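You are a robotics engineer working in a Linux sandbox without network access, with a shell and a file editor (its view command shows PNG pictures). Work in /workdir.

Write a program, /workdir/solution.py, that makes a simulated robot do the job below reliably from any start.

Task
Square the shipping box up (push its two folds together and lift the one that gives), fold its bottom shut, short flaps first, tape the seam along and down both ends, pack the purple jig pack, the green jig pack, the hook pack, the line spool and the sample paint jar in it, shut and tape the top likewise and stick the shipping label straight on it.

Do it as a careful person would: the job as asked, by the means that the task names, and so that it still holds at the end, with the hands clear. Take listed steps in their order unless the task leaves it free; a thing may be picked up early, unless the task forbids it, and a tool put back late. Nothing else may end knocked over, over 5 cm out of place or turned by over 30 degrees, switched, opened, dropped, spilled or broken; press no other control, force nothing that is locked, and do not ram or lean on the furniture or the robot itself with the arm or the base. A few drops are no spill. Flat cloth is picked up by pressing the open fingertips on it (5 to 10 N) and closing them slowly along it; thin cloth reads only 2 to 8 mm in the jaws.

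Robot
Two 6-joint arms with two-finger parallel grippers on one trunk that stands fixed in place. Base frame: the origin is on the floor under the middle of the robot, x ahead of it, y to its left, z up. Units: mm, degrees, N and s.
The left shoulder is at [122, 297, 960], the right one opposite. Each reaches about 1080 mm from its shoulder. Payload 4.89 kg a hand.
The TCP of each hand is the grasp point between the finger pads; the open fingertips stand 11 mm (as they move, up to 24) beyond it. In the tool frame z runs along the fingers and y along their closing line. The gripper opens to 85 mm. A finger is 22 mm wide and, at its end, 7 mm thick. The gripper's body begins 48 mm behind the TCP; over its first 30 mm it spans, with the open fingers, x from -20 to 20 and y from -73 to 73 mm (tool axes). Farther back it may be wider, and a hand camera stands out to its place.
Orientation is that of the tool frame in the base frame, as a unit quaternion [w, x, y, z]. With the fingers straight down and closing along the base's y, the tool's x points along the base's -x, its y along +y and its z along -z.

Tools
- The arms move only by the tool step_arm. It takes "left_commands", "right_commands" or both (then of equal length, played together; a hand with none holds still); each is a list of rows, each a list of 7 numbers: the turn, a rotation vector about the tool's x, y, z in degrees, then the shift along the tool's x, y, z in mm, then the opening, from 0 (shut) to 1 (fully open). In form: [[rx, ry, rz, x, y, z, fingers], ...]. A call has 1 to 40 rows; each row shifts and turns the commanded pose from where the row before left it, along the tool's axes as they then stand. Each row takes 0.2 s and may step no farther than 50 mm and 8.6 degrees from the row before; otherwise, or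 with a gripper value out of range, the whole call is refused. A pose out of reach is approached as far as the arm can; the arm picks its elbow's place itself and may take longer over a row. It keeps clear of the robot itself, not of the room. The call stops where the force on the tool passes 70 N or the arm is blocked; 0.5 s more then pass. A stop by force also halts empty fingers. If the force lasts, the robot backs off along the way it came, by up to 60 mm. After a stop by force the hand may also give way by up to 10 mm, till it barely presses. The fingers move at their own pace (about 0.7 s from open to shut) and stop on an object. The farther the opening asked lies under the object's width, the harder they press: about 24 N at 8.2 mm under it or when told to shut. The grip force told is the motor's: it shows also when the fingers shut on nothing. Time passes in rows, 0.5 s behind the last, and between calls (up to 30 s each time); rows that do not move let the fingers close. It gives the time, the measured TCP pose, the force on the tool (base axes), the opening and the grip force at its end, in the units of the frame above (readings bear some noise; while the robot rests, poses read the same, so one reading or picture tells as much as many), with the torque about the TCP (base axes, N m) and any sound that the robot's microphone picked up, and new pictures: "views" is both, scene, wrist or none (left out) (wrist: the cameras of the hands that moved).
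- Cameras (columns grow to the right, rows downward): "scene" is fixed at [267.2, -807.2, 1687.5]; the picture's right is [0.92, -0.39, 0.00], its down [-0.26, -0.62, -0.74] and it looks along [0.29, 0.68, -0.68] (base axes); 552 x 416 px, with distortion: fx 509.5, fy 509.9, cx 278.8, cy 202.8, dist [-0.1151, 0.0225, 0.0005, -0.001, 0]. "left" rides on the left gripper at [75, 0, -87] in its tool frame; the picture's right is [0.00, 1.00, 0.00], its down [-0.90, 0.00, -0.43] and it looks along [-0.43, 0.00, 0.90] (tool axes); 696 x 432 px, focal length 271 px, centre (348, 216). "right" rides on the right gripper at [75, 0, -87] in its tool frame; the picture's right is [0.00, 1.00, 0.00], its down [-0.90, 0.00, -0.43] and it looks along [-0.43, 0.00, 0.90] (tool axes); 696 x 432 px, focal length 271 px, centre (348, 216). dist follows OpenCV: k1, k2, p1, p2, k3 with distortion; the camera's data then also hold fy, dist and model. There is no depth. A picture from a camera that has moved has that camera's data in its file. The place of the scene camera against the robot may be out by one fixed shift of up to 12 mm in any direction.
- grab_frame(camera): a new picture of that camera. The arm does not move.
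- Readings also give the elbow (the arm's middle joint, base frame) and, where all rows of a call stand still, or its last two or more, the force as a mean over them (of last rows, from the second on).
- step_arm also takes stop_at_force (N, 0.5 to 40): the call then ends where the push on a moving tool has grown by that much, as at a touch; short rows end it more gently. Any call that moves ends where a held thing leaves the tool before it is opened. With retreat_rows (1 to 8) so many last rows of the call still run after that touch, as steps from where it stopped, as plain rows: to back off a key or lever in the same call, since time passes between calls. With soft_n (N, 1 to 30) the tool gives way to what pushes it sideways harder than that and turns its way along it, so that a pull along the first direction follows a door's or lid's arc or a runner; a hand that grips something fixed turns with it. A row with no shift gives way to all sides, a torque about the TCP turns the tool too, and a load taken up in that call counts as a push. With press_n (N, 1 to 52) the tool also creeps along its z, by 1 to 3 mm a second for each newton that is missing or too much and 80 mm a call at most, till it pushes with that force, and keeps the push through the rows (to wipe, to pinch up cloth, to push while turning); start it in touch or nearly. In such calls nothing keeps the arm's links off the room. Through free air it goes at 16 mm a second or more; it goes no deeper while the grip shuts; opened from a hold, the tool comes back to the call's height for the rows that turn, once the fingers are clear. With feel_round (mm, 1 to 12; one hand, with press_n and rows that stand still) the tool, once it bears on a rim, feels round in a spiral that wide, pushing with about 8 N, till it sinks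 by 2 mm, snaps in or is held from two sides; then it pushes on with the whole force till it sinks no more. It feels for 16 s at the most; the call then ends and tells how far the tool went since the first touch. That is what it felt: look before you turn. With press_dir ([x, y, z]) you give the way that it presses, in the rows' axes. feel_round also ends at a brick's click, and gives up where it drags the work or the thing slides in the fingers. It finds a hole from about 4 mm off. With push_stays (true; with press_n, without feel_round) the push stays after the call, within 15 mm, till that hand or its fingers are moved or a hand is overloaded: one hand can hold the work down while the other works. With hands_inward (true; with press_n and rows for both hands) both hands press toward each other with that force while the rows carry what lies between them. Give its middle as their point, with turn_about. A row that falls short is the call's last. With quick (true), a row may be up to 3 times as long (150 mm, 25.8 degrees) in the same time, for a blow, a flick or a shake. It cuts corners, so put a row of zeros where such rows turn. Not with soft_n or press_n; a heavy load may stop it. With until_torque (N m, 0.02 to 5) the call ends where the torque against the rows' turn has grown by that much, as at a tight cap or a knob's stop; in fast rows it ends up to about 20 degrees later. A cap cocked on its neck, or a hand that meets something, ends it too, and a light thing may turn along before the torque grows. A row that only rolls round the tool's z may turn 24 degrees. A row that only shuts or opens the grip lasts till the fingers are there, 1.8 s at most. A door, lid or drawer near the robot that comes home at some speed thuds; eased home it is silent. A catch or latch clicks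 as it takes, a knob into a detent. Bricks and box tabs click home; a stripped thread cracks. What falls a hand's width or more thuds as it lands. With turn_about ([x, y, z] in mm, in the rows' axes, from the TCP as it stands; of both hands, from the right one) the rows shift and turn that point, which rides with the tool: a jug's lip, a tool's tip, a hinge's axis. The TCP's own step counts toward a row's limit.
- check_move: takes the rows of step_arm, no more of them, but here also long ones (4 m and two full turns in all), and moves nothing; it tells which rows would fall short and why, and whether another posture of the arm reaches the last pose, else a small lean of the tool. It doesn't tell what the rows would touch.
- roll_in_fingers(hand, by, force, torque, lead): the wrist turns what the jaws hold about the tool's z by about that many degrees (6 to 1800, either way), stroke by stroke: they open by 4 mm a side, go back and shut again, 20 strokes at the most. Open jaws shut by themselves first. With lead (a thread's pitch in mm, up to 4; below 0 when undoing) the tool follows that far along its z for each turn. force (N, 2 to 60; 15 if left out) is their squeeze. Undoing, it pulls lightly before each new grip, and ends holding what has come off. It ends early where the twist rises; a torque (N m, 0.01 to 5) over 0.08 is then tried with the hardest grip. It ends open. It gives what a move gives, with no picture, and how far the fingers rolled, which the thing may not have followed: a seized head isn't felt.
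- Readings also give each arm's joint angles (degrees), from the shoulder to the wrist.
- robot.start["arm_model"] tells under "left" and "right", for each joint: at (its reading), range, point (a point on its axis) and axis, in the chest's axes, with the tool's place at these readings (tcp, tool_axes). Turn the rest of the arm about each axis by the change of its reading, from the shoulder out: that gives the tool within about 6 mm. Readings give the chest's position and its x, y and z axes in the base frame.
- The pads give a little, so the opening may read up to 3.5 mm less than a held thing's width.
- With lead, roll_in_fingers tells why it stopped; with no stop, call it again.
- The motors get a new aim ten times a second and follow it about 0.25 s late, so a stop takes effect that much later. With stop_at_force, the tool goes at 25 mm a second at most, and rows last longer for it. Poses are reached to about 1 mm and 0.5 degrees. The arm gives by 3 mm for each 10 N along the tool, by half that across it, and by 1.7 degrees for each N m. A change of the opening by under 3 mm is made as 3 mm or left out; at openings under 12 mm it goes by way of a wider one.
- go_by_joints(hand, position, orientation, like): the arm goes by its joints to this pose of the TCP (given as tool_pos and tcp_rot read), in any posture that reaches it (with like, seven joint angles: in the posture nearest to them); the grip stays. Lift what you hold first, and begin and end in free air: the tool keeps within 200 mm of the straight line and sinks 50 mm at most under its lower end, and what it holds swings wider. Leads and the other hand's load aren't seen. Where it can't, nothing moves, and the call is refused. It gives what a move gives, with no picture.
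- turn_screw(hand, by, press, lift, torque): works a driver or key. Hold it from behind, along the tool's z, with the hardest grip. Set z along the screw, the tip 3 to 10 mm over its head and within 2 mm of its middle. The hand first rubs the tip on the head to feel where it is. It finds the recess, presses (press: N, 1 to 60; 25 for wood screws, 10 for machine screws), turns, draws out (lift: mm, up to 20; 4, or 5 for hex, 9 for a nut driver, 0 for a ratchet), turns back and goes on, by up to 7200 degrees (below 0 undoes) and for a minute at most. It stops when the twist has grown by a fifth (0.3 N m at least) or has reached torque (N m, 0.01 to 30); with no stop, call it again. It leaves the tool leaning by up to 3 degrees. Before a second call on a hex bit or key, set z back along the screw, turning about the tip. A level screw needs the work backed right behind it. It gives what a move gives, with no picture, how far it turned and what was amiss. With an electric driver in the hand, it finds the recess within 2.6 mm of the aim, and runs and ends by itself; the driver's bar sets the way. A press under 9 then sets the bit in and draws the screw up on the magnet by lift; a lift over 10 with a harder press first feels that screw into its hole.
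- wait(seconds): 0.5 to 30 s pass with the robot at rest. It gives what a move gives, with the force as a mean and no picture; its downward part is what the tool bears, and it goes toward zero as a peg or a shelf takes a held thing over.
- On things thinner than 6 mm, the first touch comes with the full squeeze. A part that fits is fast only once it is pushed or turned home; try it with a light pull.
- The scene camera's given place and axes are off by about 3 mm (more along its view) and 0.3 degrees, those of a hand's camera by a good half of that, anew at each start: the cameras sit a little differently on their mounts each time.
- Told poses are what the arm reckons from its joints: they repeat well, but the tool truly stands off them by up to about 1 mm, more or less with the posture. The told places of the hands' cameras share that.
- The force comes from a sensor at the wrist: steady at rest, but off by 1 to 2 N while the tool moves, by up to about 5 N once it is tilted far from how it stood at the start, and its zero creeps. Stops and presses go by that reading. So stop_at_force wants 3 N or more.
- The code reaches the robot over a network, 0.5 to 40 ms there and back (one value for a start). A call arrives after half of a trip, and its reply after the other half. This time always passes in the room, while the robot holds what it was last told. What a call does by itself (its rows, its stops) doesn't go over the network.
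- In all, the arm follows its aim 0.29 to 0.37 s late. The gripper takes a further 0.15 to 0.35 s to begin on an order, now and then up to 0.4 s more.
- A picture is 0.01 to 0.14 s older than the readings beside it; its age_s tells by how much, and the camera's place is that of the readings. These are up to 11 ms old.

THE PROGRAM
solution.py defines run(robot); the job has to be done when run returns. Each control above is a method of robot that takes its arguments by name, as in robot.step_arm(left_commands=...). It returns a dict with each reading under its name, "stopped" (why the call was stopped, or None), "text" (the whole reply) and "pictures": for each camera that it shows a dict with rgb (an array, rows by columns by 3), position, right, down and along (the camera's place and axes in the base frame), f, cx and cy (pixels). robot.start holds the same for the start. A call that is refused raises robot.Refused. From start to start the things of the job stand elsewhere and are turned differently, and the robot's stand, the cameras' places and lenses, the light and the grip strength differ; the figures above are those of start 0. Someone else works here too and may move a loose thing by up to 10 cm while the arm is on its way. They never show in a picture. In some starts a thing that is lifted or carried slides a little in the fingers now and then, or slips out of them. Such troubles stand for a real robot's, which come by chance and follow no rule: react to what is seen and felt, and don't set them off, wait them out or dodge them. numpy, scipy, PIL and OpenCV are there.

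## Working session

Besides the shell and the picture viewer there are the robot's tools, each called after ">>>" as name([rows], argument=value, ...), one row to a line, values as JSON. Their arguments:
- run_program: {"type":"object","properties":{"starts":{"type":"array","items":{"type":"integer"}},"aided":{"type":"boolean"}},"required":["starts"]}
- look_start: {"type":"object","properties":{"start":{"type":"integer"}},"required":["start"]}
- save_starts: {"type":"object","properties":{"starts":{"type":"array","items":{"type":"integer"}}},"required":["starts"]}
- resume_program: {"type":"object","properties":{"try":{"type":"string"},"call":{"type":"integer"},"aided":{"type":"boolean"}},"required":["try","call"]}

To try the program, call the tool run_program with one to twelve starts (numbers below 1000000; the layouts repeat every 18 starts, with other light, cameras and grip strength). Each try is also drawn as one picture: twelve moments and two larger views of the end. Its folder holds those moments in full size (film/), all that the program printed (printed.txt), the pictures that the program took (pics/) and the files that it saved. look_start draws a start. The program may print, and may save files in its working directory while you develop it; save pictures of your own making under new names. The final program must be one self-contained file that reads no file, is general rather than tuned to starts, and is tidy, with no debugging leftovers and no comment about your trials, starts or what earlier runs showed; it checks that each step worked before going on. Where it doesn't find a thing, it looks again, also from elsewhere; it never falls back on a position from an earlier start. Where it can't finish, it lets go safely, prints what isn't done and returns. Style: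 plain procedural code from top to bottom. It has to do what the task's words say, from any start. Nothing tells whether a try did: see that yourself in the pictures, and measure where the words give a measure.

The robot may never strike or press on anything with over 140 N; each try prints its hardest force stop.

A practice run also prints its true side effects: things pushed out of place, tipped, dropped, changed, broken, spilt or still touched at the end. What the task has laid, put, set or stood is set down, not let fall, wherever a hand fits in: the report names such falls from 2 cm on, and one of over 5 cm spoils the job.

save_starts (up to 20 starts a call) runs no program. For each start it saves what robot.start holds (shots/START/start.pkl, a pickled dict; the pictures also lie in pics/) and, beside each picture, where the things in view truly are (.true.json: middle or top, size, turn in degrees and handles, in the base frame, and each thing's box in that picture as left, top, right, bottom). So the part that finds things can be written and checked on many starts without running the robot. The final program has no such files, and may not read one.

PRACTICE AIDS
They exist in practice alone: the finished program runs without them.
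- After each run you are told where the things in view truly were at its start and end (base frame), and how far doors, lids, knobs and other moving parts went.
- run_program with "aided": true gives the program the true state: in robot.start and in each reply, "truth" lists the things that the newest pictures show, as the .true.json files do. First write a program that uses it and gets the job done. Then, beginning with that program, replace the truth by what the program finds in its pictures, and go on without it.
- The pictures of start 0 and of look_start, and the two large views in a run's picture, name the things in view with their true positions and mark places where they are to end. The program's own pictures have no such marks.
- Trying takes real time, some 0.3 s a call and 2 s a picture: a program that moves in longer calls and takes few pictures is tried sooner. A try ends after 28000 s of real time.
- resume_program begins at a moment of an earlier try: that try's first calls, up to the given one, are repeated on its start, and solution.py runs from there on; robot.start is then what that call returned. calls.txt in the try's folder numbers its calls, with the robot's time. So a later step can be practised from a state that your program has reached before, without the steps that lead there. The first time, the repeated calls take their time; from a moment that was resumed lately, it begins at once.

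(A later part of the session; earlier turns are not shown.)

```bash
cd /workdir; cat dev/s2.py; cat dev/dbg2.py
```

```text
# ---------------------------------------------------------------- seeing
# A shape is a list of convex parts, each its corners (in the thing's frame) and the colours it shows.

COLOURS = {  # least and most hue, least saturation
    'red': (-20, 13, 0.5), 'card': (25, 41, 0.3), 'tape': (22, 38, 0.62), 'yellow': (41, 66, 0.45),
    'green': (70, 105, 0.36), 'blue': (206, 236, 0.35), 'purple': (245, 300, 0.28),
}
VIEWPOINTS = {'left': [(720, 480, 1060), (720, 340, 1060), (760, 640, 1040), (640, 520, 1060)],
              'right': [(740, -190, 1060), (760, -340, 1040), (720, -90, 1060), (620, -230, 1060)]}


def block(length, width, height, at=(0, 0, 0)):
    return vec(*at) + [(x * length / 2, y * width / 2, z * height) for x in (-1, 1) for y in (-1, 1) for z in (0, 1)]


def drum(diameter, height, at=(0, 0, 0)):
    return vec(*at) + [(diameter / 2 * cos(a), diameter / 2 * sin(a), z) for a in range(0, 360, 20) for z in (0, height)]


def look(hand):
    """A new picture of a hand's camera, with a mask for each colour."""
    reply = bot['robot'].grab_frame(camera=hand)
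    bot['truth'] = reply.get('truth', [])  #D
    view = dict(reply['pictures'][hand])
    smooth = cv2.GaussianBlur(np.float32(view['rgb']) / 255, (0, 0), 0.7)
    hue, saturation, value = cv2.split(cv2.cvtColor(smooth, cv2.COLOR_RGB2HSV))
    for name, (low, high, least) in COLOURS.items():
        view[name] = ((hue - low) % 360 < high - low) & (saturation > least) & (value > 0.13)
    view['white'] = (saturation < 0.45) & (value > 0.62) & ~view['card']
    view['axes'] = np.column_stack([view['right'], view['down'], view['along']])
    return view


def project(view, points):
    seen = (points - view['position']) @ view['axes']
    return np.float32(view['f'] * seen[..., :2] / np.maximum(seen[..., 2:], 10) + (view['cx'] - 0.5, view['cy'] - 0.5))


def blobs(view, colour, z):
    """Where the largest patches of a colour lie over the table, if they are at the height `z`."""
    mask = cv2.morphologyEx(np.uint8(view[colour]), cv2.MORPH_CLOSE, np.ones((7, 7)))
    _, _, stats, middles = cv2.connectedComponentsWithStats(mask)
    points = []
    for area, (u, v) in sorted(zip(stats[1:, cv2.CC_STAT_AREA], middles[1:].tolist()), reverse=True):
        ray = view['axes'] @ vec(u - view['cx'], v - view['cy'], view['f'])
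        point = view['position'] + ray * (z - view['position'][2]) / min(ray[2], -1)
        if area > 40 and 520 < point[0] < 1200 and abs(point[1]) < 950:
            points.append(point)
    return points[:4]


def outline(view, corners):
    """Spots along the silhouette of a convex body, and the way out of it in the picture at each."""
    hull = cv2.convexHull(project(view, corners), returnPoints=False).ravel()
    loop = corners[[*hull, hull[0]]]
    way = np.r_[0, np.cumsum(np.linalg.norm(np.diff(loop, axis=0), axis=1))]
    at = (np.arange(64) + 0.5) * way[-1] / 64
    spots = np.column_stack([np.interp(at, way, column) for column in loop.T])
    sides = np.diff(project(view, loop), axis=0)[np.searchsorted(way, at) - 1]
    return spots, sides[:, ::-1] * np.float32([1, -1]) / (np.linalg.norm(sides, axis=1, keepdims=True) + 1e-6)


def match(view, shape, guess, span, swing, step=6):
    """Shift and turn a shape on the level till its outline lies on its colours' edges. Gives a score up to 1 and the pose."""
    point, axes = guess
    size = max(np.linalg.norm(corners[:, :2], axis=1).max() for corners, _ in shape)
    masks = [np.float32(np.any([view[colour] for colour in colours], axis=0)) for _, colours in shape]
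    while True:
        blur = max(0.9, 0.5 * step * view['f'] / np.linalg.norm(point - view['position']))
        soft = [cv2.GaussianBlur(mask, (0, 0), blur) for mask in masks]
        grid = step * np.arange(-(span // step), span // step + 1)
        shifts = np.array([(x, y, 0) for x in grid for y in grid])
        turn = np.degrees(step / size)
        trials = []
        for yaw in turn * np.arange(-(swing // turn), swing // turn + 1):
            scores = 0
            for (corners, _), mask in zip(shape, soft):
                spots, outward = outline(view, point + corners @ (rot(Z, yaw) @ axes).T)
                pixels = project(view, spots + shifts[:, None])
                inner, outer = (cv2.remap(mask, np.float32(pixels + side * 1.7 * blur * outward), None, cv2.INTER_LINEAR,
                                          borderMode=cv2.BORDER_REPLICATE) for side in (-1, 1))
                scores += (inner - outer).mean(axis=1) / len(shape)
            trials.append((scores.max(), yaw, scores.argmax()))
        score, yaw, best = max(trials)
        point, axes = point + shifts[best], rot(Z, yaw) @ axes
        if step < 1:
            return score, (point, axes)
        span, swing, step = 1.7 * step, min(swing, 1.7 * turn), step / 3


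def find(hand, what, spot):
    """Look over the hand's side of the table, from one place after another, till `spot` gives something."""
    for point in VIEWPOINTS[hand]:
        fingers(**{hand: 1})
        travel(**{hand: [raised(hand, 980), (vec(*point), DOWN)]})
        found = spot(look(hand))
        if found:
            return found
    raise Trouble(f'the {what} is not to be seen')


def box_shape(height):
    return [(block(248, 188, height), ('card',))]


def find_box(height):
    """Look at the standing box with the left hand. Gives the frame in the middle of its top, and the picture."""
    for offset in ((-90, 20), (-60, 150), (-160, 70)):
        fingers(left=1)
        travel(left=[raised('left', TABLE + height + 60), (known['box'][0] + (*offset, height + 150), DOWN)])
        view = look('left')
        score, box = match(view, box_shape(height), known['box'], 110, 24, 9)
        SEEN('shipping box inside', score, box, view, box_shape(height))  #D
        if score > 0.45:
            known['box'] = box
            return shifted(box, height * Z), view
    raise Trouble('the box is not to be seen')


np.set_printoptions(precision=0, suppress=True, linewidth=200)
FIRST=0
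def SETUP(): pass
def SKIP(n):
    if n==FIRST: SETUP()
    if n>=FIRST: print(f'== {n} t={bot["reply"]["time_s"]} call {bot.get("calls",0)}')
    return n<FIRST
def LOG(s): print(s,end='' if s.endswith('\n') else ' ')
def DEBUG(r):
    o=[l for l in r['text'].split('\n') if not l.startswith(('left_','right_','chest','time','heard','left joints','right joints','stops so')) and l.strip() and 'as much as was asked' not in l]
    o=[l.split('; the commanded')[0] for l in o if l not in bot.setdefault('told',set())]
    bot['told']|={l for l in o if l.startswith('hardest')}
    if 'thud' in r['text']: o.append('THUD')
    if o: print(f'  !{r["time_s"]}',' / '.join(o)[:200])
def truth(cam):
    if 'truth' not in bot['robot'].start: return {}
    return {t['name']:t for t in bot['robot'].grab_frame(camera=cam).get('truth',[])}
def tb(tag,cam=None):
    T=truth(cam) if cam else {}; o=[]
    for n,t in sorted(T.items()):
        if n=='shipping box inside': o.append(f"in{[round(v) for v in t['top']]}y{t['yaw']:.0f}")
        elif n=='shipping box': o.append(f"fw{[round(v) for v in t['centre']]}")
        elif 'flap' in n and abs(t['now'])>2.5: w=n.split(); o.append(f"{w[2][0]}{w[3][0].upper()}:{t['now']:.0f}")
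        elif 'wall' in n and not any(x.startswith('th') for x in o): o.append(f"th:{180-t['now'] if 'back' in n else t['now']:.0f}")
    F=lambda h:f"{h[0]}{force(h).round().astype(int).tolist()}o{gap(h):.0f}".replace(' ','')
    print(tag,f"t={bot['reply']['time_s']:.0f}",F('left'),F('right'),' '.join(o))
def lab(tag):
    t=truth('left').get('shipping label'); print(tag,t and (t['centre'],t['yaw'],t['tilt']),gap('left'))
def SEEN(name,score,pose,view,shape):
    if pose is None: print(f'[{name}: none {score:.2f}]'); return
    yaw=np.degrees(np.arctan2(pose[1][1,0],pose[1][0,0])); T=bot.get('truth',[]); e=''; p=pose[0]; dy=0
    if name=='flat': p=p+pose[1]@vec(0,90,0); name='shipping box'; dy=90
    if 'label' in name: dy=90
    if 'gun' in name: p=p-pose[1]@vec(39,9,0)
    ts=[t for t in T if name.endswith(t['name'])]
    if ts:
        t=min(ts,key=lambda t:np.linalg.norm(p[:2]-t.get('centre',t.get('top'))[:2])); e=f" err {(p[:2]-t.get('centre',t.get('top'))[:2]).round()} {(yaw-t['yaw']+dy+90)%180-90:.1f}"
    print(f'[{name[-10:]} {score:.2f} {p[:2].round()} {yaw:.0f}{e}]')
    im=view['rgb'][...,::-1].copy()
    for corners,_ in shape: cv2.polylines(im,[np.int32(cv2.convexHull(project(view,pose[0]+corners@pose[1].T))*16)],True,(255,255,0),1,cv2.LINE_AA,4)
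    bot['n']=bot.get('n',0)+1; cv2.imwrite(f'seen_{bot["n"]:02d}_{name[-6:].replace(" ","")}.jpg',im)
def HUB(tag):
    v=look('right'); m=v['red'].copy(); m[170:]=0; r,c=np.nonzero(m)
    if len(r): print(f'hub {tag} {c.mean():.0f},{np.percentile(r,99):.0f} n{len(r)} gap {gap("right")}')
```

```bash
cd /workdir; cat dev/s3.py
```

```text
# ---------------------------------------------------------------- squaring the box
# `fold` is the frame on the table at the middle of the left fold: x away from the robot, y to the left.

FLAT_BOX = [(block(270, 412, 2, (0, 0, 11)), ('card',))]
LYING = on_table(765, 295)  # the left fold of the opened tube
STANDING = on_table(768, 177, -90)  # the middle of the tube that was stood up


def left_tip(fold, y, z=1.5, lean=0):
    return within(fold, touching(vec(0, y, z), rot(X, -lean) @ DOWN, (0, -7, SHUT_TIP)))


def right_tip(fold, y, z=1.5, lean=0):
    return within(fold, touching(vec(0, y, z), rot(X, lean) @ DOWN, (0, 7, SHUT_TIP)))


def under_wall(fold, angle, radius=170, lower=0, lean=40):
    """The right fingertips under the right wall, which stands at `angle`."""
    return right_tip(fold, -240 - radius * cos(angle) - 2 * sin(angle), 3 + radius * sin(angle) - lower, lean)


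def short_flap(hand, angle, back=0):
    """The grip from the front on a short bottom flap of the lying tube, whose short walls stand at `angle`."""
    up = vec(0, -cos(angle), sin(angle))
    foot, tilt = (6, 30) if hand == 'left' else (6 - 2 * HALF_LENGTH, 0)
    z = cos(tilt) * X - sin(tilt) * up
    return within(LYING, (vec(-107, foot - 2, 3) + 90 * up - back * z, frame(z, -up)))


def spot_flat_box(view, guess=on_table(800, 180), span=160):
    score, flat = match(view, FLAT_BOX, guess, span, 25, 12)
    SEEN('flat', score, flat, view, FLAT_BOX)  #D
    return flat if score > 0.3 else None


def hover_over_folds():
    """Bring a hand over each fold of the flat box, till both see it where it was expected."""
    flat = find('left', 'flat box', spot_flat_box)
    fingers(left=0, right=0)
    for _ in range(4):
        fold = shifted(flat, flat[1] @ (210 * Y))
        travel(left=left_tip(fold, 15, 130), right=right_tip(fold, -435, 130))
        seen = [pose for pose in (spot_flat_box(look(hand), flat, 120) for hand in HANDS) if pose]
        if not seen or not close_to(seen[0], seen[-1], 15, 3):
            break
        before, flat = flat, blend(seen[0], seen[-1], 0.5)
        if close_to(before, flat, 12, 3):
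            return shifted(flat, flat[1] @ (210 * Y))
    raise Trouble('the flat box was lost from sight')


def take_short_flap(hand):
    fingers(**{hand: 0.45})
    before = short_flap(hand, 40, 70)
    travel(**{hand: [shifted(before, 70 * Z), before]})
    go(hand, short_flap(hand, 40), step=15)
    pinch(hand, 'short flap')


def open_tube():
    """Squeeze the two folds, lift the right one, and end with the right hand on the right flap."""
    fold = hover_over_folds()
    move(left=left_tip(fold, 15, 24), right=right_tip(fold, -435, 24), step=25)
    if move(left=left_tip(fold, 15, 4), right=right_tip(fold, -435, 4), step=5, stop_at_force=8):
        raise Trouble('a fingertip came down on something')
    move(left=[left_tip(fold, 15), left_tip(fold, 3)], right=[right_tip(fold, -435), right_tip(fold, -423)], step=6)
    move(left=left_tip(fold, -14), right=right_tip(fold, -410), step=2)
    tb('squeezed')  #D
    if (force('left') - force('right')) @ fold[1][:, 1] < 20:
        raise Trouble('the folds were not between the hands')
    go('right', right_tip(fold, -410, 19.5), step=3)
    move(left=left_tip(fold, 0), right=right_tip(fold, -418, 35), step=3)
    tb('lifted')  #D
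    shares = steps(0, 1, 16)
    move(left=[left_tip(blend(fold, LYING, s), 0, 1.5 + 7 * s, 36 * s) for s in shares],
         right=[under_wall(blend(fold, LYING, s), 14 + 36 * s, 180 - 10 * s, 12 - 12 * s, 40 * s) for s in shares])
    go('right', [under_wall(LYING, a) for a in steps(50, 83, 11)])
    tb('open')  #D
    go('right', [under_wall(LYING, a) for a in steps(83, 40, 9)])
    go('left', [left_tip(LYING, 15, 30, 36), left_tip(LYING, 20, 170, 20)])
    take_short_flap('left')
    go('right', [under_wall(LYING, 36, 250), shifted(under_wall(LYING, 36, 250), vec(-210, -30, 20))])
    take_short_flap('right')
    tb('gripped', 'left')  #D
    grip(left=0.4)
    go('left', [short_flap('left', 40, 60), short_flap('left', 90, 70)])


def stand_tube_up():
    """Bend the tube past square by its right flap, take the left one too, and stand it bottom up."""
    go('right', [short_flap('right', a) for a in steps(40, 133, 19)])
    bot['robot'].wait(seconds=15)
    go('right', [short_flap('right', a) for a in steps(133, 90, 9)])
    fingers(left=0.45)
    go('left', short_flap('left', 90), step=15)
    pinch('left', 'short flap')
    tb('both')  #D
    middle = shifted(LYING, vec(0, -118, 93))
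    held = {hand: relative(middle, aim(hand)) for hand in HANDS}
    poses = [at_height(blend(middle, (STANDING[0], rot(Y, 90)), s),
                       TABLE + 136 * sin(90 * s) + 93 * cos(90 * s) + min(12, 60 * s)) for s in steps(0, 1, 18)]
    move(**{hand: [within(pose, held[hand]) for pose in poses] for hand in HANDS})
    move(**{hand: shifted(aim(hand), -12 * Z) for hand in HANDS}, step=4)
    tb('down')  #D
    grip(left=0.4, right=0.4)
    move(**{hand: shifted(aim(hand), 75 * Z) for hand in HANDS}, step=20)
    known['box'] = STANDING
    tb('stands', 'left')  #D


def square_box():
    park('right')
    persist(open_tube, HANDS)
    stand_tube_up()


# ---------------------------------------------------------------- shutting four flaps
# `top` is the frame in the middle of the face to be shut: x along the seam, y across it.

def on_flap(outward, angle, radius, along=0, clear=2):
    """A point over the outer face of the flap on the side `outward`, folded by `angle`."""
    hinge = outward * HALF_LENGTH - 6 * Z if outward[0] else outward * HALF_WIDTH - 2 * Z
    up, out = cos(angle) * Z - sin(angle) * outward, cos(angle) * outward + sin(angle) * Z
    return hinge + radius * up + clear * out + along * (Y if outward[0] else X)


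def on_far_flap(top, angle, clear=2):
    axes = rot(Y, -15 * max(0, 1 - angle / 60)) @ rot(Z, 90) @ DOWN
    return within(top, touching(on_flap(X, angle, 74, 30, clear), axes, (0, -42.5 - 3 * sin(angle), OPEN_TIP)))


def crease_short_flaps(top):
    """Fold the short flaps of the empty box well past flat. They stay nearly shut, and keep it square."""
    def fingertip(outward, angle, radius=62, clear=2):
        axes = rot(np.cross(Z, outward), 20 * max(0, 1 - angle / 130)) @ rot(Z, 90) @ DOWN
        return within(top, touching(on_flap(outward, angle, radius, 0, clear), axes, (0, 7 * outward[0], SHUT_TIP)))

    def both(angles, **where):
        move(left=[fingertip(-X, a, **where) for a in angles], right=[fingertip(X, a, **where) for a in angles], step=25)

    fingers(left=0, right=0)
    both([0], radius=125, clear=22)
    both([0], clear=17)
    tb('folding')  #D
    both([0, *steps(0, 130, 18)])
    bot['robot'].wait(seconds=8)
    both(steps(130, 60, 8))
    move(left=shifted(aim('left'), vec(0, 60, 100)), right=shifted(aim('right'), vec(0, -250, 100)))
    tb('creased', 'left')  #D


def bring_to_workplace(height):
    """Draw the open box over the table by a long flap, unless it is in place. Gives the frame where its flaps fold."""
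    flap = vec(0, HALF_WIDTH, height - 16), DOWN
    for _ in range(3):
        find_box(height)
        if close_to(known['box'], WORKPLACE, 12, 4):
            return shifted(known['box'], (height - 88) * Z)
        fingers(left=0.5)
        travel(left=within(known['box'], shifted(flap, 65 * Z)))
        go('left', within(known['box'], flap), step=20)
        pinch('left', 'long flap')
        tb('taken')  #D
        go('left', [within(blend(known['box'], WORKPLACE, s), shifted(flap, Z)) for s in steps(0, 1, 15)])
        grip(left=0.3)
        known['box'] = WORKPLACE
    raise Trouble('the box does not stay at the workplace')


def hold_short_flaps(top):
    """Press both creased short flaps flat, with a finger of the left hand on each."""
    fingers(left=1)
    travel(left=[shifted(on_far_flap(top, 93), 130 * Z), shifted(on_far_flap(top, 93), 35 * Z)])
    go('left', on_far_flap(top, 93), step=10)
    tb('held', 'left')  #D


def fold_short_flaps(top):
    """Fold both short flaps at once; the left hand's open fingers end up holding both."""
    def near(angle, clear=2):
        point = on_flap(-X, angle, 62 - 10 * sin(angle) ** 4, -25, clear + 11 * abs(sin(angle - 45)))
        return within(top, touching(point, rot(Y, -45) @ DOWN, (0, 0, SHUT_TIP)))

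    fingers(left=1, right=0)
    travel(left=shifted(on_far_flap(top, 0, 18), 55 * Z), right=shifted(near(0, 60), top[1] @ vec(0, -200, 60)))
    move(left=on_far_flap(top, 0, 18), right=[near(0, 40), near(0, 18)])
    tb('pre')  #D
    angles = [0, *steps(0, 92, 18)]
    move(left=[on_far_flap(top, min(a, 25 + a / 2)) for a in angles], right=[near(a) for a in angles], step=10)
    tb('mid', 'left')  #D
    go('left', [on_far_flap(top, a) for a in steps(71, 93, 5)])
    tb('short', 'left')  #D
    nudge('right', top[1] @ vec(-130, -30, 50))


def fold_long_flaps(top):
    """Fold both long flaps; the left hand ends up holding them flat, a finger on each."""
    def right_flap(angle, along=-118):
        return within(top, (on_flap(-Y, angle, 74, along, 0), rot(X, -angle) @ frame(vec(1, 0, 0.15), -Z)))

    def left_flap(angle, clear=2):
        spot = 11 * sin(angle), 22.5 + 3 * sin(angle), HALF_OPEN_TIP
        return within(top, touching(on_flap(Y, angle, 66, -50, clear), rot(Y, -10) @ DOWN, spot))

    fingers(right=0.5)
    travel(right=[shifted(right_flap(0, -200), top[1] @ vec(0, -130, 40)), right_flap(0, -185)])
    go('right', right_flap(0), step=15)
    pinch('right', 'long flap')
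    tb('gripA')  #D
    go('right', [right_flap(a) for a in steps(0, 75, 15)])
    tb('A', 'left')  #D
    nudge('left', 115 * Z)
    free = force('left')
    fingers(left=0.53)
    go('left', [shifted(left_flap(0, 20), 50 * Z), left_flap(0, 20)])
    go('left', [left_flap(a) for a in (0, *steps(0, 73, 15))], step=10)
    tb('B', 'left')  #D
    grip(right=0.1)
    go('right', right_flap(75, -200), step=15)
    go('left', [left_flap(a) for a in steps(73, 90, 4)] + [left_flap(90, -3)])
    press('left', -Z, 20, free, 2.7)
    tb('flat', 'left')  #D
    if tool('left')[0][2] > left_flap(90, 8)[0][2]:
        raise Trouble('the long flaps do not lie flat')
    nudge('right', top[1] @ vec(0, -170, 70))


def shut_bottom():
    crease_short_flaps(shifted(STANDING, HALF_SHUT_HEIGHT * Z))
    top = persist(lambda: bring_to_workplace(TUBE_HEIGHT), ['left'])
    hold_short_flaps(top)
    fold_long_flaps(top)


def shut_top():
    top = persist(lambda: bring_to_workplace(HALF_SHUT_HEIGHT), ['left'])
    fold_short_flaps(top)
    fold_long_flaps(top)
```

```bash
cd /workdir; cat dev/s4.py
```

```text
# ---------------------------------------------------------------- taping
# The frame of the lying gun is on the table under the roll's axle: x toward the nose, z up.

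GUN = [(block(120, 22, 30, (-132, -25, 14)), ('red',)), (drum(74, 0, (0, 0, 54)), ('red',)),
       (drum(108, 48, (0, 0, 5)), ('red', 'tape'))]
GUN_GRIP = vec(-94, -25, 26), frame(vec(1, 0, -1), X)
ROLLER = vec(103.5, -60.5, 29)


def spot_gun(view):
    matches = [match(view, GUN, on_table(*point[:2]), 48, 180, 8) for point in blobs(view, 'red', TABLE + 54)]
    score, gun = max(matches, key=lambda found: found[0], default=(0, None))
    SEEN('red tape gun', score, gun, view, GUN)  #D
    return gun if score > 0.36 else None


def gun_grip(gun):
    """The grip on the lying gun's handle, turned a little where the wrist would be at its end."""
    grips = [turned(within(gun, GUN_GRIP), skew) for skew in (0, -3, 3, -6, 6, -9, -12)]
    return next((pose for pose in grips if abs(wrist_roll('right', pose)) < 172), grips[0])


def take_gun():
    gun = find('right', 'tape gun', spot_gun)
    fingers(right=0.6)
    for _ in range(4):
        over = shifted(gun_grip(gun), 100 * Z)
        travel(right=[at_height(over, 990), over] if not close_to(aim('right'), over, 130, 30) else over)
        before, gun = gun, spot_gun(look('right'))
        if gun is None:
            break
        if close_to(before, gun, 12, 4):
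            pose = gun_grip(gun)
            travel(right=shifted(pose, 45 * Z))
            if go('right', pose, step=5, stop_at_force=10):
                raise Trouble('a finger came down on the tape gun')
            pinch('right', 'tape gun', 18, 30)
            known.setdefault('gun', gun)
            HUB('taken')  #D
            nudge('right', 60 * Z, step=15)
            return
    raise Trouble('the tape gun was lost from sight')


def put_gun_back():
    """Lay the gun where it lay, picking it up again if it has slipped."""
    if 'right' not in bot['holding']:
        if close_to(find('right', 'tape gun', spot_gun), known['gun'], 25, 15):
            return
        take_gun()
    pose = gun_grip(known['gun'])
    travel(right=[shifted(pose, vec(-60, -30, 230)), shifted(pose, 40 * Z)], step=30)
    HUB('back')  #D
    go('right', shifted(pose, 12 * Z), step=10)
    go('right', shifted(pose, -2 * Z), step=3)
    grip(right=0.6)
    nudge('right', 100 * Z)
    gun = spot_gun(look('right'))
    if gun is None or not close_to(gun, known['gun'], 35, 20):
        raise Trouble('the tape gun does not lie in its place')


def roll_tape(top):
    """Roll one strip up the far end, along the seam and down the near end, and cut it."""
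    def roller(x, z, pitch, y=0):
        axes = rot(X, 90) @ rot(Z, -pitch)
        return within(top, within((vec(x, y, z) - axes @ ROLLER, axes), GUN_GRIP))

    def lay(stretch, way, stiffness, rips, depth=0):
        """Roll along a stretch, again and harder till the tape is heard to run. Gives how deep the roller was set."""
        count = 0
        for newtons in (8, 10, 12):
            go('right', shifted(stretch[0], depth * way), step=5)
            depth += press('right', way, newtons, free, stiffness)
            go('right', [shifted(pose, depth * way) for pose in stretch[1:]], step=6)
            count += heard('rip')
            LOG(f'rips {count} {(top[1].T @ (force("right") - free)).round()}\n')  #D
            if count >= rips:
                return depth
            go('right', [shifted(pose, -12 * way) for pose in stretch[::-1]], step=10)
        raise Trouble('the tape did not take')

    end, tail, along = 124, 62, top[1][:, 0]
    beside = roller(110, 60, 60, -220)
    unwound = [at_height(aim('right'), 1000)] if wrist_roll('right', aim('right')) > 0 else []
    travel(right=[*unwound, beside, roller(end + 24, 40, 70), roller(end + 24, -tail, 78)], step=25)
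    HUB('far')  #D
    free = force('right')
    heard('rip')
    far = end + 5 - lay([roller(end + 5, -tail, 78), roller(end + 5, -12, 78)], -along, 0.7, 2)
    go('right', [roller(far + 5, 0, 78), roller(far + 3, 12, 78), roller(far - 8, 8, 78)], step=5)
    depth = lay([roller(far - 22, 6, 78), roller(70, 6, 78)], -Z, 2.0, 1)
    brace_box(top)
    lay([roller(70, 6, 78), roller(0, 5, 62), roller(3 - end, 3, 48)], -Z, 2.0, 5, depth)
    go('right', [roller(-end - 9, 2, 42), roller(-end - 18, -9, 32)], step=4)
    near = -end - 6 + lay([roller(-end - 6, -12, 30), roller(-end - 6, 4 - tail, 30)], along, 1.0, 2)
    go('right', [roller(near - 2, 4 - tail, 45), roller(near - 8, 4 - tail, 58)], turn=3)
    LOG(f'cut {bot["heard"]}\n')  #D
    go('right', roller(-end - 45, 4 - tail, 55), step=10)
    go('right', [roller(-end - 45, 40, 50), roller(-60, 80, 45, -220)], step=25)
    tb('taped', 'left')  #D
    if not heard('snap'):
        raise Trouble('the tape was not cut')


def brace_box(top):
    """Move the left hand off the seam, to press on the box's left edge."""
    brace = within(top, touching(vec(-20, 84, 0), rot(X, -30) @ rot(Z, -90) @ DOWN, (11, 0, HALF_OPEN_TIP)))
    if close_to(aim('left'), brace, 20, 10):
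        return
    nudge('left', 45 * Z)
    go('left', [shifted(aim('left'), top[1] @ (110 * Y)), shifted(brace, 35 * Z), shifted(brace, 8 * Z)])
    free = force('left')
    go('left', shifted(brace, -7 * Z), step=4)
    press('left', -Z, 20, free, 2.4)
    tb('brace')  #D


def tape_seam(height):
    """Tape the flaps that the left hand holds shut, and put the gun back."""
    def one_strip():
        take_gun()
        view = look('left')
        score, box = match(view, box_shape(height), known['box'], 18, 6, 3)
        SEEN('shipping box inside', score, box, view, box_shape(height))  #D
        if score > 0.4:
            known['box'] = box
        try:
            roll_tape(shifted(known['box'], height * Z))
        except Trouble:
            if 'right' in bot['holding']:
                go('right', raised('right', TABLE + height + 260), step=15)
                persist(put_gun_back, ['right'])
            raise

    known.pop('gun', None)
    persist(one_strip, ['right'], 4)
    nudge('left', 60 * Z)
    persist(put_gun_back, ['right'], 4)
    park('right')
    top, view = find_box(height)
    seam = np.int32(project(view, top[0] + np.outer(np.arange(-110, 111, 5), top[1][:, 0])).round())
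    LOG(f"tape share {view['tape'][seam[:, 1], seam[:, 0]].mean():.2f}\n")  #D
    if view['tape'][seam[:, 1], seam[:, 0]].mean() < 0.0:
        raise Trouble('no tape lies along the seam')


# ---------------------------------------------------------------- turning the box over

def quarter_turn(box, goal, below, ahead):
    """Tip the box away from the robot between both hands; `below` and `ahead` are its reaches from its walls' middle."""
    def hands(angle, off, lift=0):
        point, axes = blend(box, goal, angle / 90)
        middle = point + (below * cos(angle) + ahead * sin(angle) + lift) * Z, axes @ rot(Y, angle + 15)
        return {hand: within(middle, touching(side * (HALF_WIDTH + 2 + off) * Y,
                                              frame(vec(cos(35), -side * sin(35), 0), side * Y), (-11, 0, 18)))
                for hand, side in zip(HANDS, (1, -1))}

    def both(poses, **options):
        move(**{hand: [pose[hand] for pose in poses] for hand in HANDS}, **options)

    fingers(left=0.7, right=0.7)
    travel(**hands(0, 30, 50))
    both([hands(0, 12)])
    both([hands(0, -5)], step=3)
    tb('squeeze')  #D
    if (force('left') - force('right')) @ box[1][:, 1] < 8:
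        raise Trouble('the box was not between the hands')
    both([hands(a, -5, 10 * min(1, a / 10)) for a in steps(0, 90, 18)])
    tb('turned')  #D
    both([hands(90, -5, -1)], step=3)
    both([hands(90, 8)], step=3)
    both([hands(90, 30, 10)])


def turn_over():
    travel(left=shifted(aim('left'), 170 * Y))
    quarter_turn(known['box'], WORKPLACE, 137, 124)
    quarter_turn(WORKPLACE, WORKPLACE, 124, 47)
    tb('over', 'left')  #D
    known['box'] = WORKPLACE
    move(**{hand: shifted(aim(hand), 190 * Z) for hand in HANDS})
    park('right')
```

```bash
cd /workdir; cat dev/s5.py
```

```text
# ---------------------------------------------------------------- packing

GOODS = {  # the hand on its side of the table, its colour and its shape
    'purple jig pack': ('left', 'purple', [(block(95, 50, 28), ('purple', 'white'))]),
    'green jig pack': ('left', 'green', [(block(95, 50, 28), ('green', 'white'))]),
    'hook pack': ('right', 'yellow', [(block(70, 42, 24), ('yellow', 'white'))]),
    'line spool': ('right', 'blue', [(drum(54, 24), ('blue', 'white'))]),
    'sample paint jar': ('left', 'red', [(drum(48, 55), ('red', 'white')), (drum(48, 14, (0, 0, 41)), ('red',))]),
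}
STACKS, CORNERS = [(33, -18), (-33, -18)], [(33, 52), (-33, 52)]  # where the TCP can go in the box
HAND_SPOTS = np.array([(0, 70, -60), (0, -70, -60), (95, 15, -90), (95, -15, -90), (-60, 0, -90), (0, 45, 0), (0, -45, 0)])


def resting(shape, axes):
    """A shape turned onto another of its sides."""
    body = shape[0][0] @ axes.T
    foot = vec(*body.mean(axis=0)[:2], body[:, 2].min())
    return [(corners @ axes.T - foot, colours) for corners, colours in shape]


def spot_good(view, name):
    """The pose and the size of one of the goods as it lies outside the box."""
    _, colour, shape = GOODS[name]
    sides = [np.eye(3), rot(X, 90), rot(Z, 90) @ rot(Y, 90)][:3 if len(shape[0][0]) == 8 else 2]
    best, found = 0.38, None
    for point in blobs(view, colour, TABLE + 25):
        for number, side in enumerate(sides):
            lying = resting(shape, side)
            score, pose = match(view, lying, on_table(*point[:2]), 30, 180)
            LOG(f'{score:.2f}') if score > 0.3 else 0  #D
            if score - 0.06 * number > best and room([pose[0] + 20 * Z]) > 0:
                best, found = score - 0.06 * number, (pose, np.ptp(lying[0][0], axis=0))
                known['shape'] = lying  #D
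    SEEN(name, best, found and found[0], view, known.get('shape'))  #D
    return found


def room(points):
    """How far these points keep from the box and from the label feeder."""
    tall = (known['box'], vec(125, 95, 190)), (known['label'], vec(75, 62, 80))
    return min((np.abs((points - point) @ axes) - half).max(axis=1).min() for (point, axes), half in tall)


def plan_packing(hand, thing, size, levels):
    """Choose the place in the box, the grip in the thing's frame, and the hand's pose for taking it."""
    length, width, height = size
    places = sorted(STACKS, key=levels.get) + (CORNERS if length < 75 else [])
    place = next((place for place in places if levels[place] + height < 80), None)
    if place is None:
        raise Trouble('there is no room left in the box')
    if place in CORNERS:
        held = max(28, height - 12) * Z, DOWN @ rot(Y, -22)
    else:
        held = vec(-10 if length > 75 else 0, 0, max(24, height - 12)), DOWN

    def merit(pose):
        reach = wrist(hand, at_height(pose, 990)[0], pose[1][:, 2])[1]
        roll = abs(wrist_roll(hand, pose))
        return min(room(pose[0] + HAND_SPOTS @ pose[1].T), 25) + 3 * min(reach, 0) - 0.05 * roll - 100 * (roll > 168)

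    yaws = range(0, 360, 20 if abs(length - width) < 2 else 180)
    return place, held, max((within(turned(thing, yaw), held) for yaw in yaws), key=merit)


def take_good(name, levels):
    hand = GOODS[name][0]
    thing, size = find(hand, name, lambda view: spot_good(view, name))
    for _ in range(4):
        over = shifted(plan_packing(hand, thing, size, levels)[2], 100 * Z)
        travel(**{hand: [raised(hand, 970), at_height(over, 970), over] if not close_to(aim(hand), over, 15, 90) else over})
        found = spot_good(look(hand), name)
        if found is None:
            break
        before, (thing, size) = thing, found
        place, held, take = plan_packing(hand, thing, size, levels)
        if np.linalg.norm(thing[0] - before[0]) < 12 and close_to(shifted(take, 100 * Z), over, 25, 45):
            fingers(**{hand: (size[1] + 22) / 85})
            travel(**{hand: at_height(take, TABLE + size[2] + 32)}, step=20)
            if go(hand, take, step=5, stop_at_force=6) and tool(hand)[0][2] > take[0][2] + 6:
                raise Trouble(f'a finger came down on the {name}')
            pinch(hand, name, size[1] - 6, size[1] + 4)
            return place, held, size
    raise Trouble(f'the {name} was lost from sight')


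def lay_in_box(name, levels):
    hand = GOODS[name][0]
    place, held, (_, width, height) = take_good(name, levels)
    take = aim(hand)
    point, axes = within(known['box'], (vec(*place, 0), rot(Z, 90 if place in CORNERS else -90)))
    put = point + held[0][2] * Z, axes @ held[1]
    carry = put[0][2] + HALF_SHUT_HEIGHT + 18
    travel(**{hand: [at_height(take, carry), at_height(put, carry)]}, step=30)
    go(hand, shifted(put, 75 * Z), step=20)
    go(hand, shifted(put, -2 * Z), step=4, stop_at_force=4)
    levels[place] = tool(hand)[0][2] - put[0][2] + height
    LOG(f'{name} {place} level {levels[place]:.0f} {force(hand).round()} gap {gap(hand)}\n')  #D
    if levels[place] > 84:
        travel(**{hand: [at_height(put, carry), at_height(take, carry), shifted(take, 20 * Z)]}, step=25)
        go(hand, take, step=4, stop_at_force=4)
        raise Trouble(f'something is in the way of the {name}')
    grip(**{hand: (width + 10) / 85})
    go(hand, at_height(put, carry), step=25)


def in_box(name):
    """Whether the colour of one of the goods shows inside the open box."""
    hand, colour, _ = GOODS[name]
    fingers(**{hand: 1})
    over = within(known['box'], (vec(0, -18, HALF_SHUT_HEIGHT + 45), rot(Z, -90) @ DOWN))
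    travel(**{hand: [raised(hand, over[0][2]), over]})
    inside = [np.abs(known['box'][1].T @ (point - known['box'][0])) for point in blobs(look(hand), colour, TABLE + 40)]
    return any(x < 120 and y < 90 for x, y, _ in inside)


def pack(name, levels):
    hand = GOODS[name][0]
    for _ in range(5):
        try:
            lay_in_box(name, levels)
            if in_box(name):
                return
            print(f'Trying again, as the {name} is not to be seen in the box.')
        except Trouble as trouble:
            print(f'Trying again, as {trouble}.')
            back_off(hand)
            if in_box(name):
                return
        park(*HANDS)
        find_box(HALF_SHUT_HEIGHT)
        park('left')
    raise Trouble(f'the {name} could not be put in the box')


def pack_goods():
    persist(lambda: bring_to_workplace(HALF_SHUT_HEIGHT), ['left'])
    known['label'] = find('left', 'label', spot_label)
    levels = dict.fromkeys(STACKS + CORNERS, 8)
    for name, (hand, _, _) in GOODS.items():
        park(*(other for other in HANDS if other != hand))
        pack(name, levels)
    tb('packed', 'left')  #D


# ---------------------------------------------------------------- labelling
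# A label's frame lies in its middle, with x from the barcode end to the other.

FEEDER_HEIGHT = 75


def label_shape(height):
    return [(block(130, 92, 0, (0, 0, height)), ('white',))]


def spot_label(view):
    """The frame on the table under the label on its feeder."""
    score, label = match(view, label_shape(FEEDER_HEIGHT), on_table(890, 510), 190, 50, 8)
    SEEN('shipping label', score, label, view, label_shape(FEEDER_HEIGHT))  #D
    return label if score > 0.45 else None


def label_grip(label, slope, ahead=0, up=0):
    """The left hand's pinch on the label's near end, with the fingers sloping down."""
    return within(label, touching(vec(ahead - 50, 0, up), rot(Y, slope) @ frame(X, Y), (0, 0, SHUT_TIP)))


def take_label():
    label = find('left', 'label', spot_label)
    for _ in range(4):
        travel(left=within(label, (vec(-45, 0, FEEDER_HEIGHT + 115), rot(Y, -10) @ DOWN)))
        before, label = label, spot_label(look('left'))
        if label is None:
            break
        if close_to(before, label, 15, 4):
            label = shifted(label, FEEDER_HEIGHT * Z)
            fingers(left=0.25)
            travel(left=[label_grip(label, 20, -70, 110), label_grip(label, 20, -30)])
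            if go('left', label_grip(label, 20), step=5, stop_at_force=8):
                raise Trouble('a finger ran into the label feeder')
            pinch('left', 'label', -1, 5)
            peel = [label_grip(label, 20, ahead, up) for ahead, up in ((-2, 15), (-15, 45), (-40, 110))]
            go('left', peel, step=8)
            lab('peeled')  #D
            return
    raise Trouble('the label was lost from sight')


def stick_label():
    def dab(along, z, tip=SHUT_TIP):
        return within(place, touching(vec(along, 0, z), rot(Y, -8) @ DOWN, (0, 0, tip)))

    def hold(z):
        return within(place, touching(vec(20, 0, z), rot(X, 20) @ rot(Z, 80) @ DOWN, (0, 0, SHUT_TIP)))

    top, _ = find_box(SHUT_HEIGHT)
    place = shifted(top, top[1] @ (-43 * Y))
    persist(take_label, ['left'])
    travel(left=[label_grip(place, 20, 28, 115), label_grip(place, 20, 28, 80)], step=25)
    go('left', [label_grip(place, *way) for way in ((20, 28, 70), (22, 11, 47), (27, 3, 27), (32, 2, 16))], step=5)
    lab('laid')  #D
    fingers(right=0)
    travel(right=[shifted(hold(60), vec(0, -120, 60)), hold(40), hold(8)])
    free = force('right')
    go('right', hold(-1), step=4)
    press('right', -Z, 8, free, 2.5)
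    fingers(left=0.17)
    go('left', label_grip(place, 32, 2, 19))
    go('left', [label_grip(place, 32, -30, 26), label_grip(place, 32, -100, 70)], step=6)
    lab('out')  #D
    go('right', hold(30))
    park('left')
    for opening, tip in ((0, SHUT_TIP), (0.7, 18)):
        fingers(right=opening)
        for along in (50, 17, -17, -50):
            go('right', [dab(along, 20, tip), dab(along, -3, tip)], step=8)
            LOG(f'{force("right")[2] - free[2]:.0f}')  #D
            go('right', dab(along, 20, tip))
    park('right')
    top, view = find_box(SHUT_HEIGHT)
    wanted = shifted(known['box'], top[1] @ (-43 * Y))
    score, label = match(view, label_shape(SHUT_HEIGHT), wanted, 40, 20)
    SEEN('shipping label', score, label, view, label_shape(SHUT_HEIGHT))  #D
    if score < 0.45 or not close_to(label, wanted, 20, 5):
        raise Trouble('the label does not lie straight on the box')


# ---------------------------------------------------------------- the job

JOBS = [
    ('squaring the box', square_box),
    ('shutting the bottom', shut_bottom),
    ('taping the bottom', lambda: tape_seam(HALF_SHUT_HEIGHT)),
    ('turning the box over', turn_over),
    ('packing', pack_goods),
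    ('shutting the top', shut_top),
    ('taping the top', lambda: tape_seam(SHUT_HEIGHT)),
    ('labelling', stick_label),
]


def run(robot):
    connect(robot)
    for number, (_, job) in enumerate(JOBS):
        if SKIP(number): continue  #D
        try:
            job()
        except (Trouble, robot.Refused) as trouble:
            print(f'Stopped, as {trouble}. Not done: {", ".join(name for name, _ in JOBS[number:])}.')
            tb('stopped', 'left')  #D
            return
    park(*HANDS)
    print('The box is packed, taped and labelled.')
```

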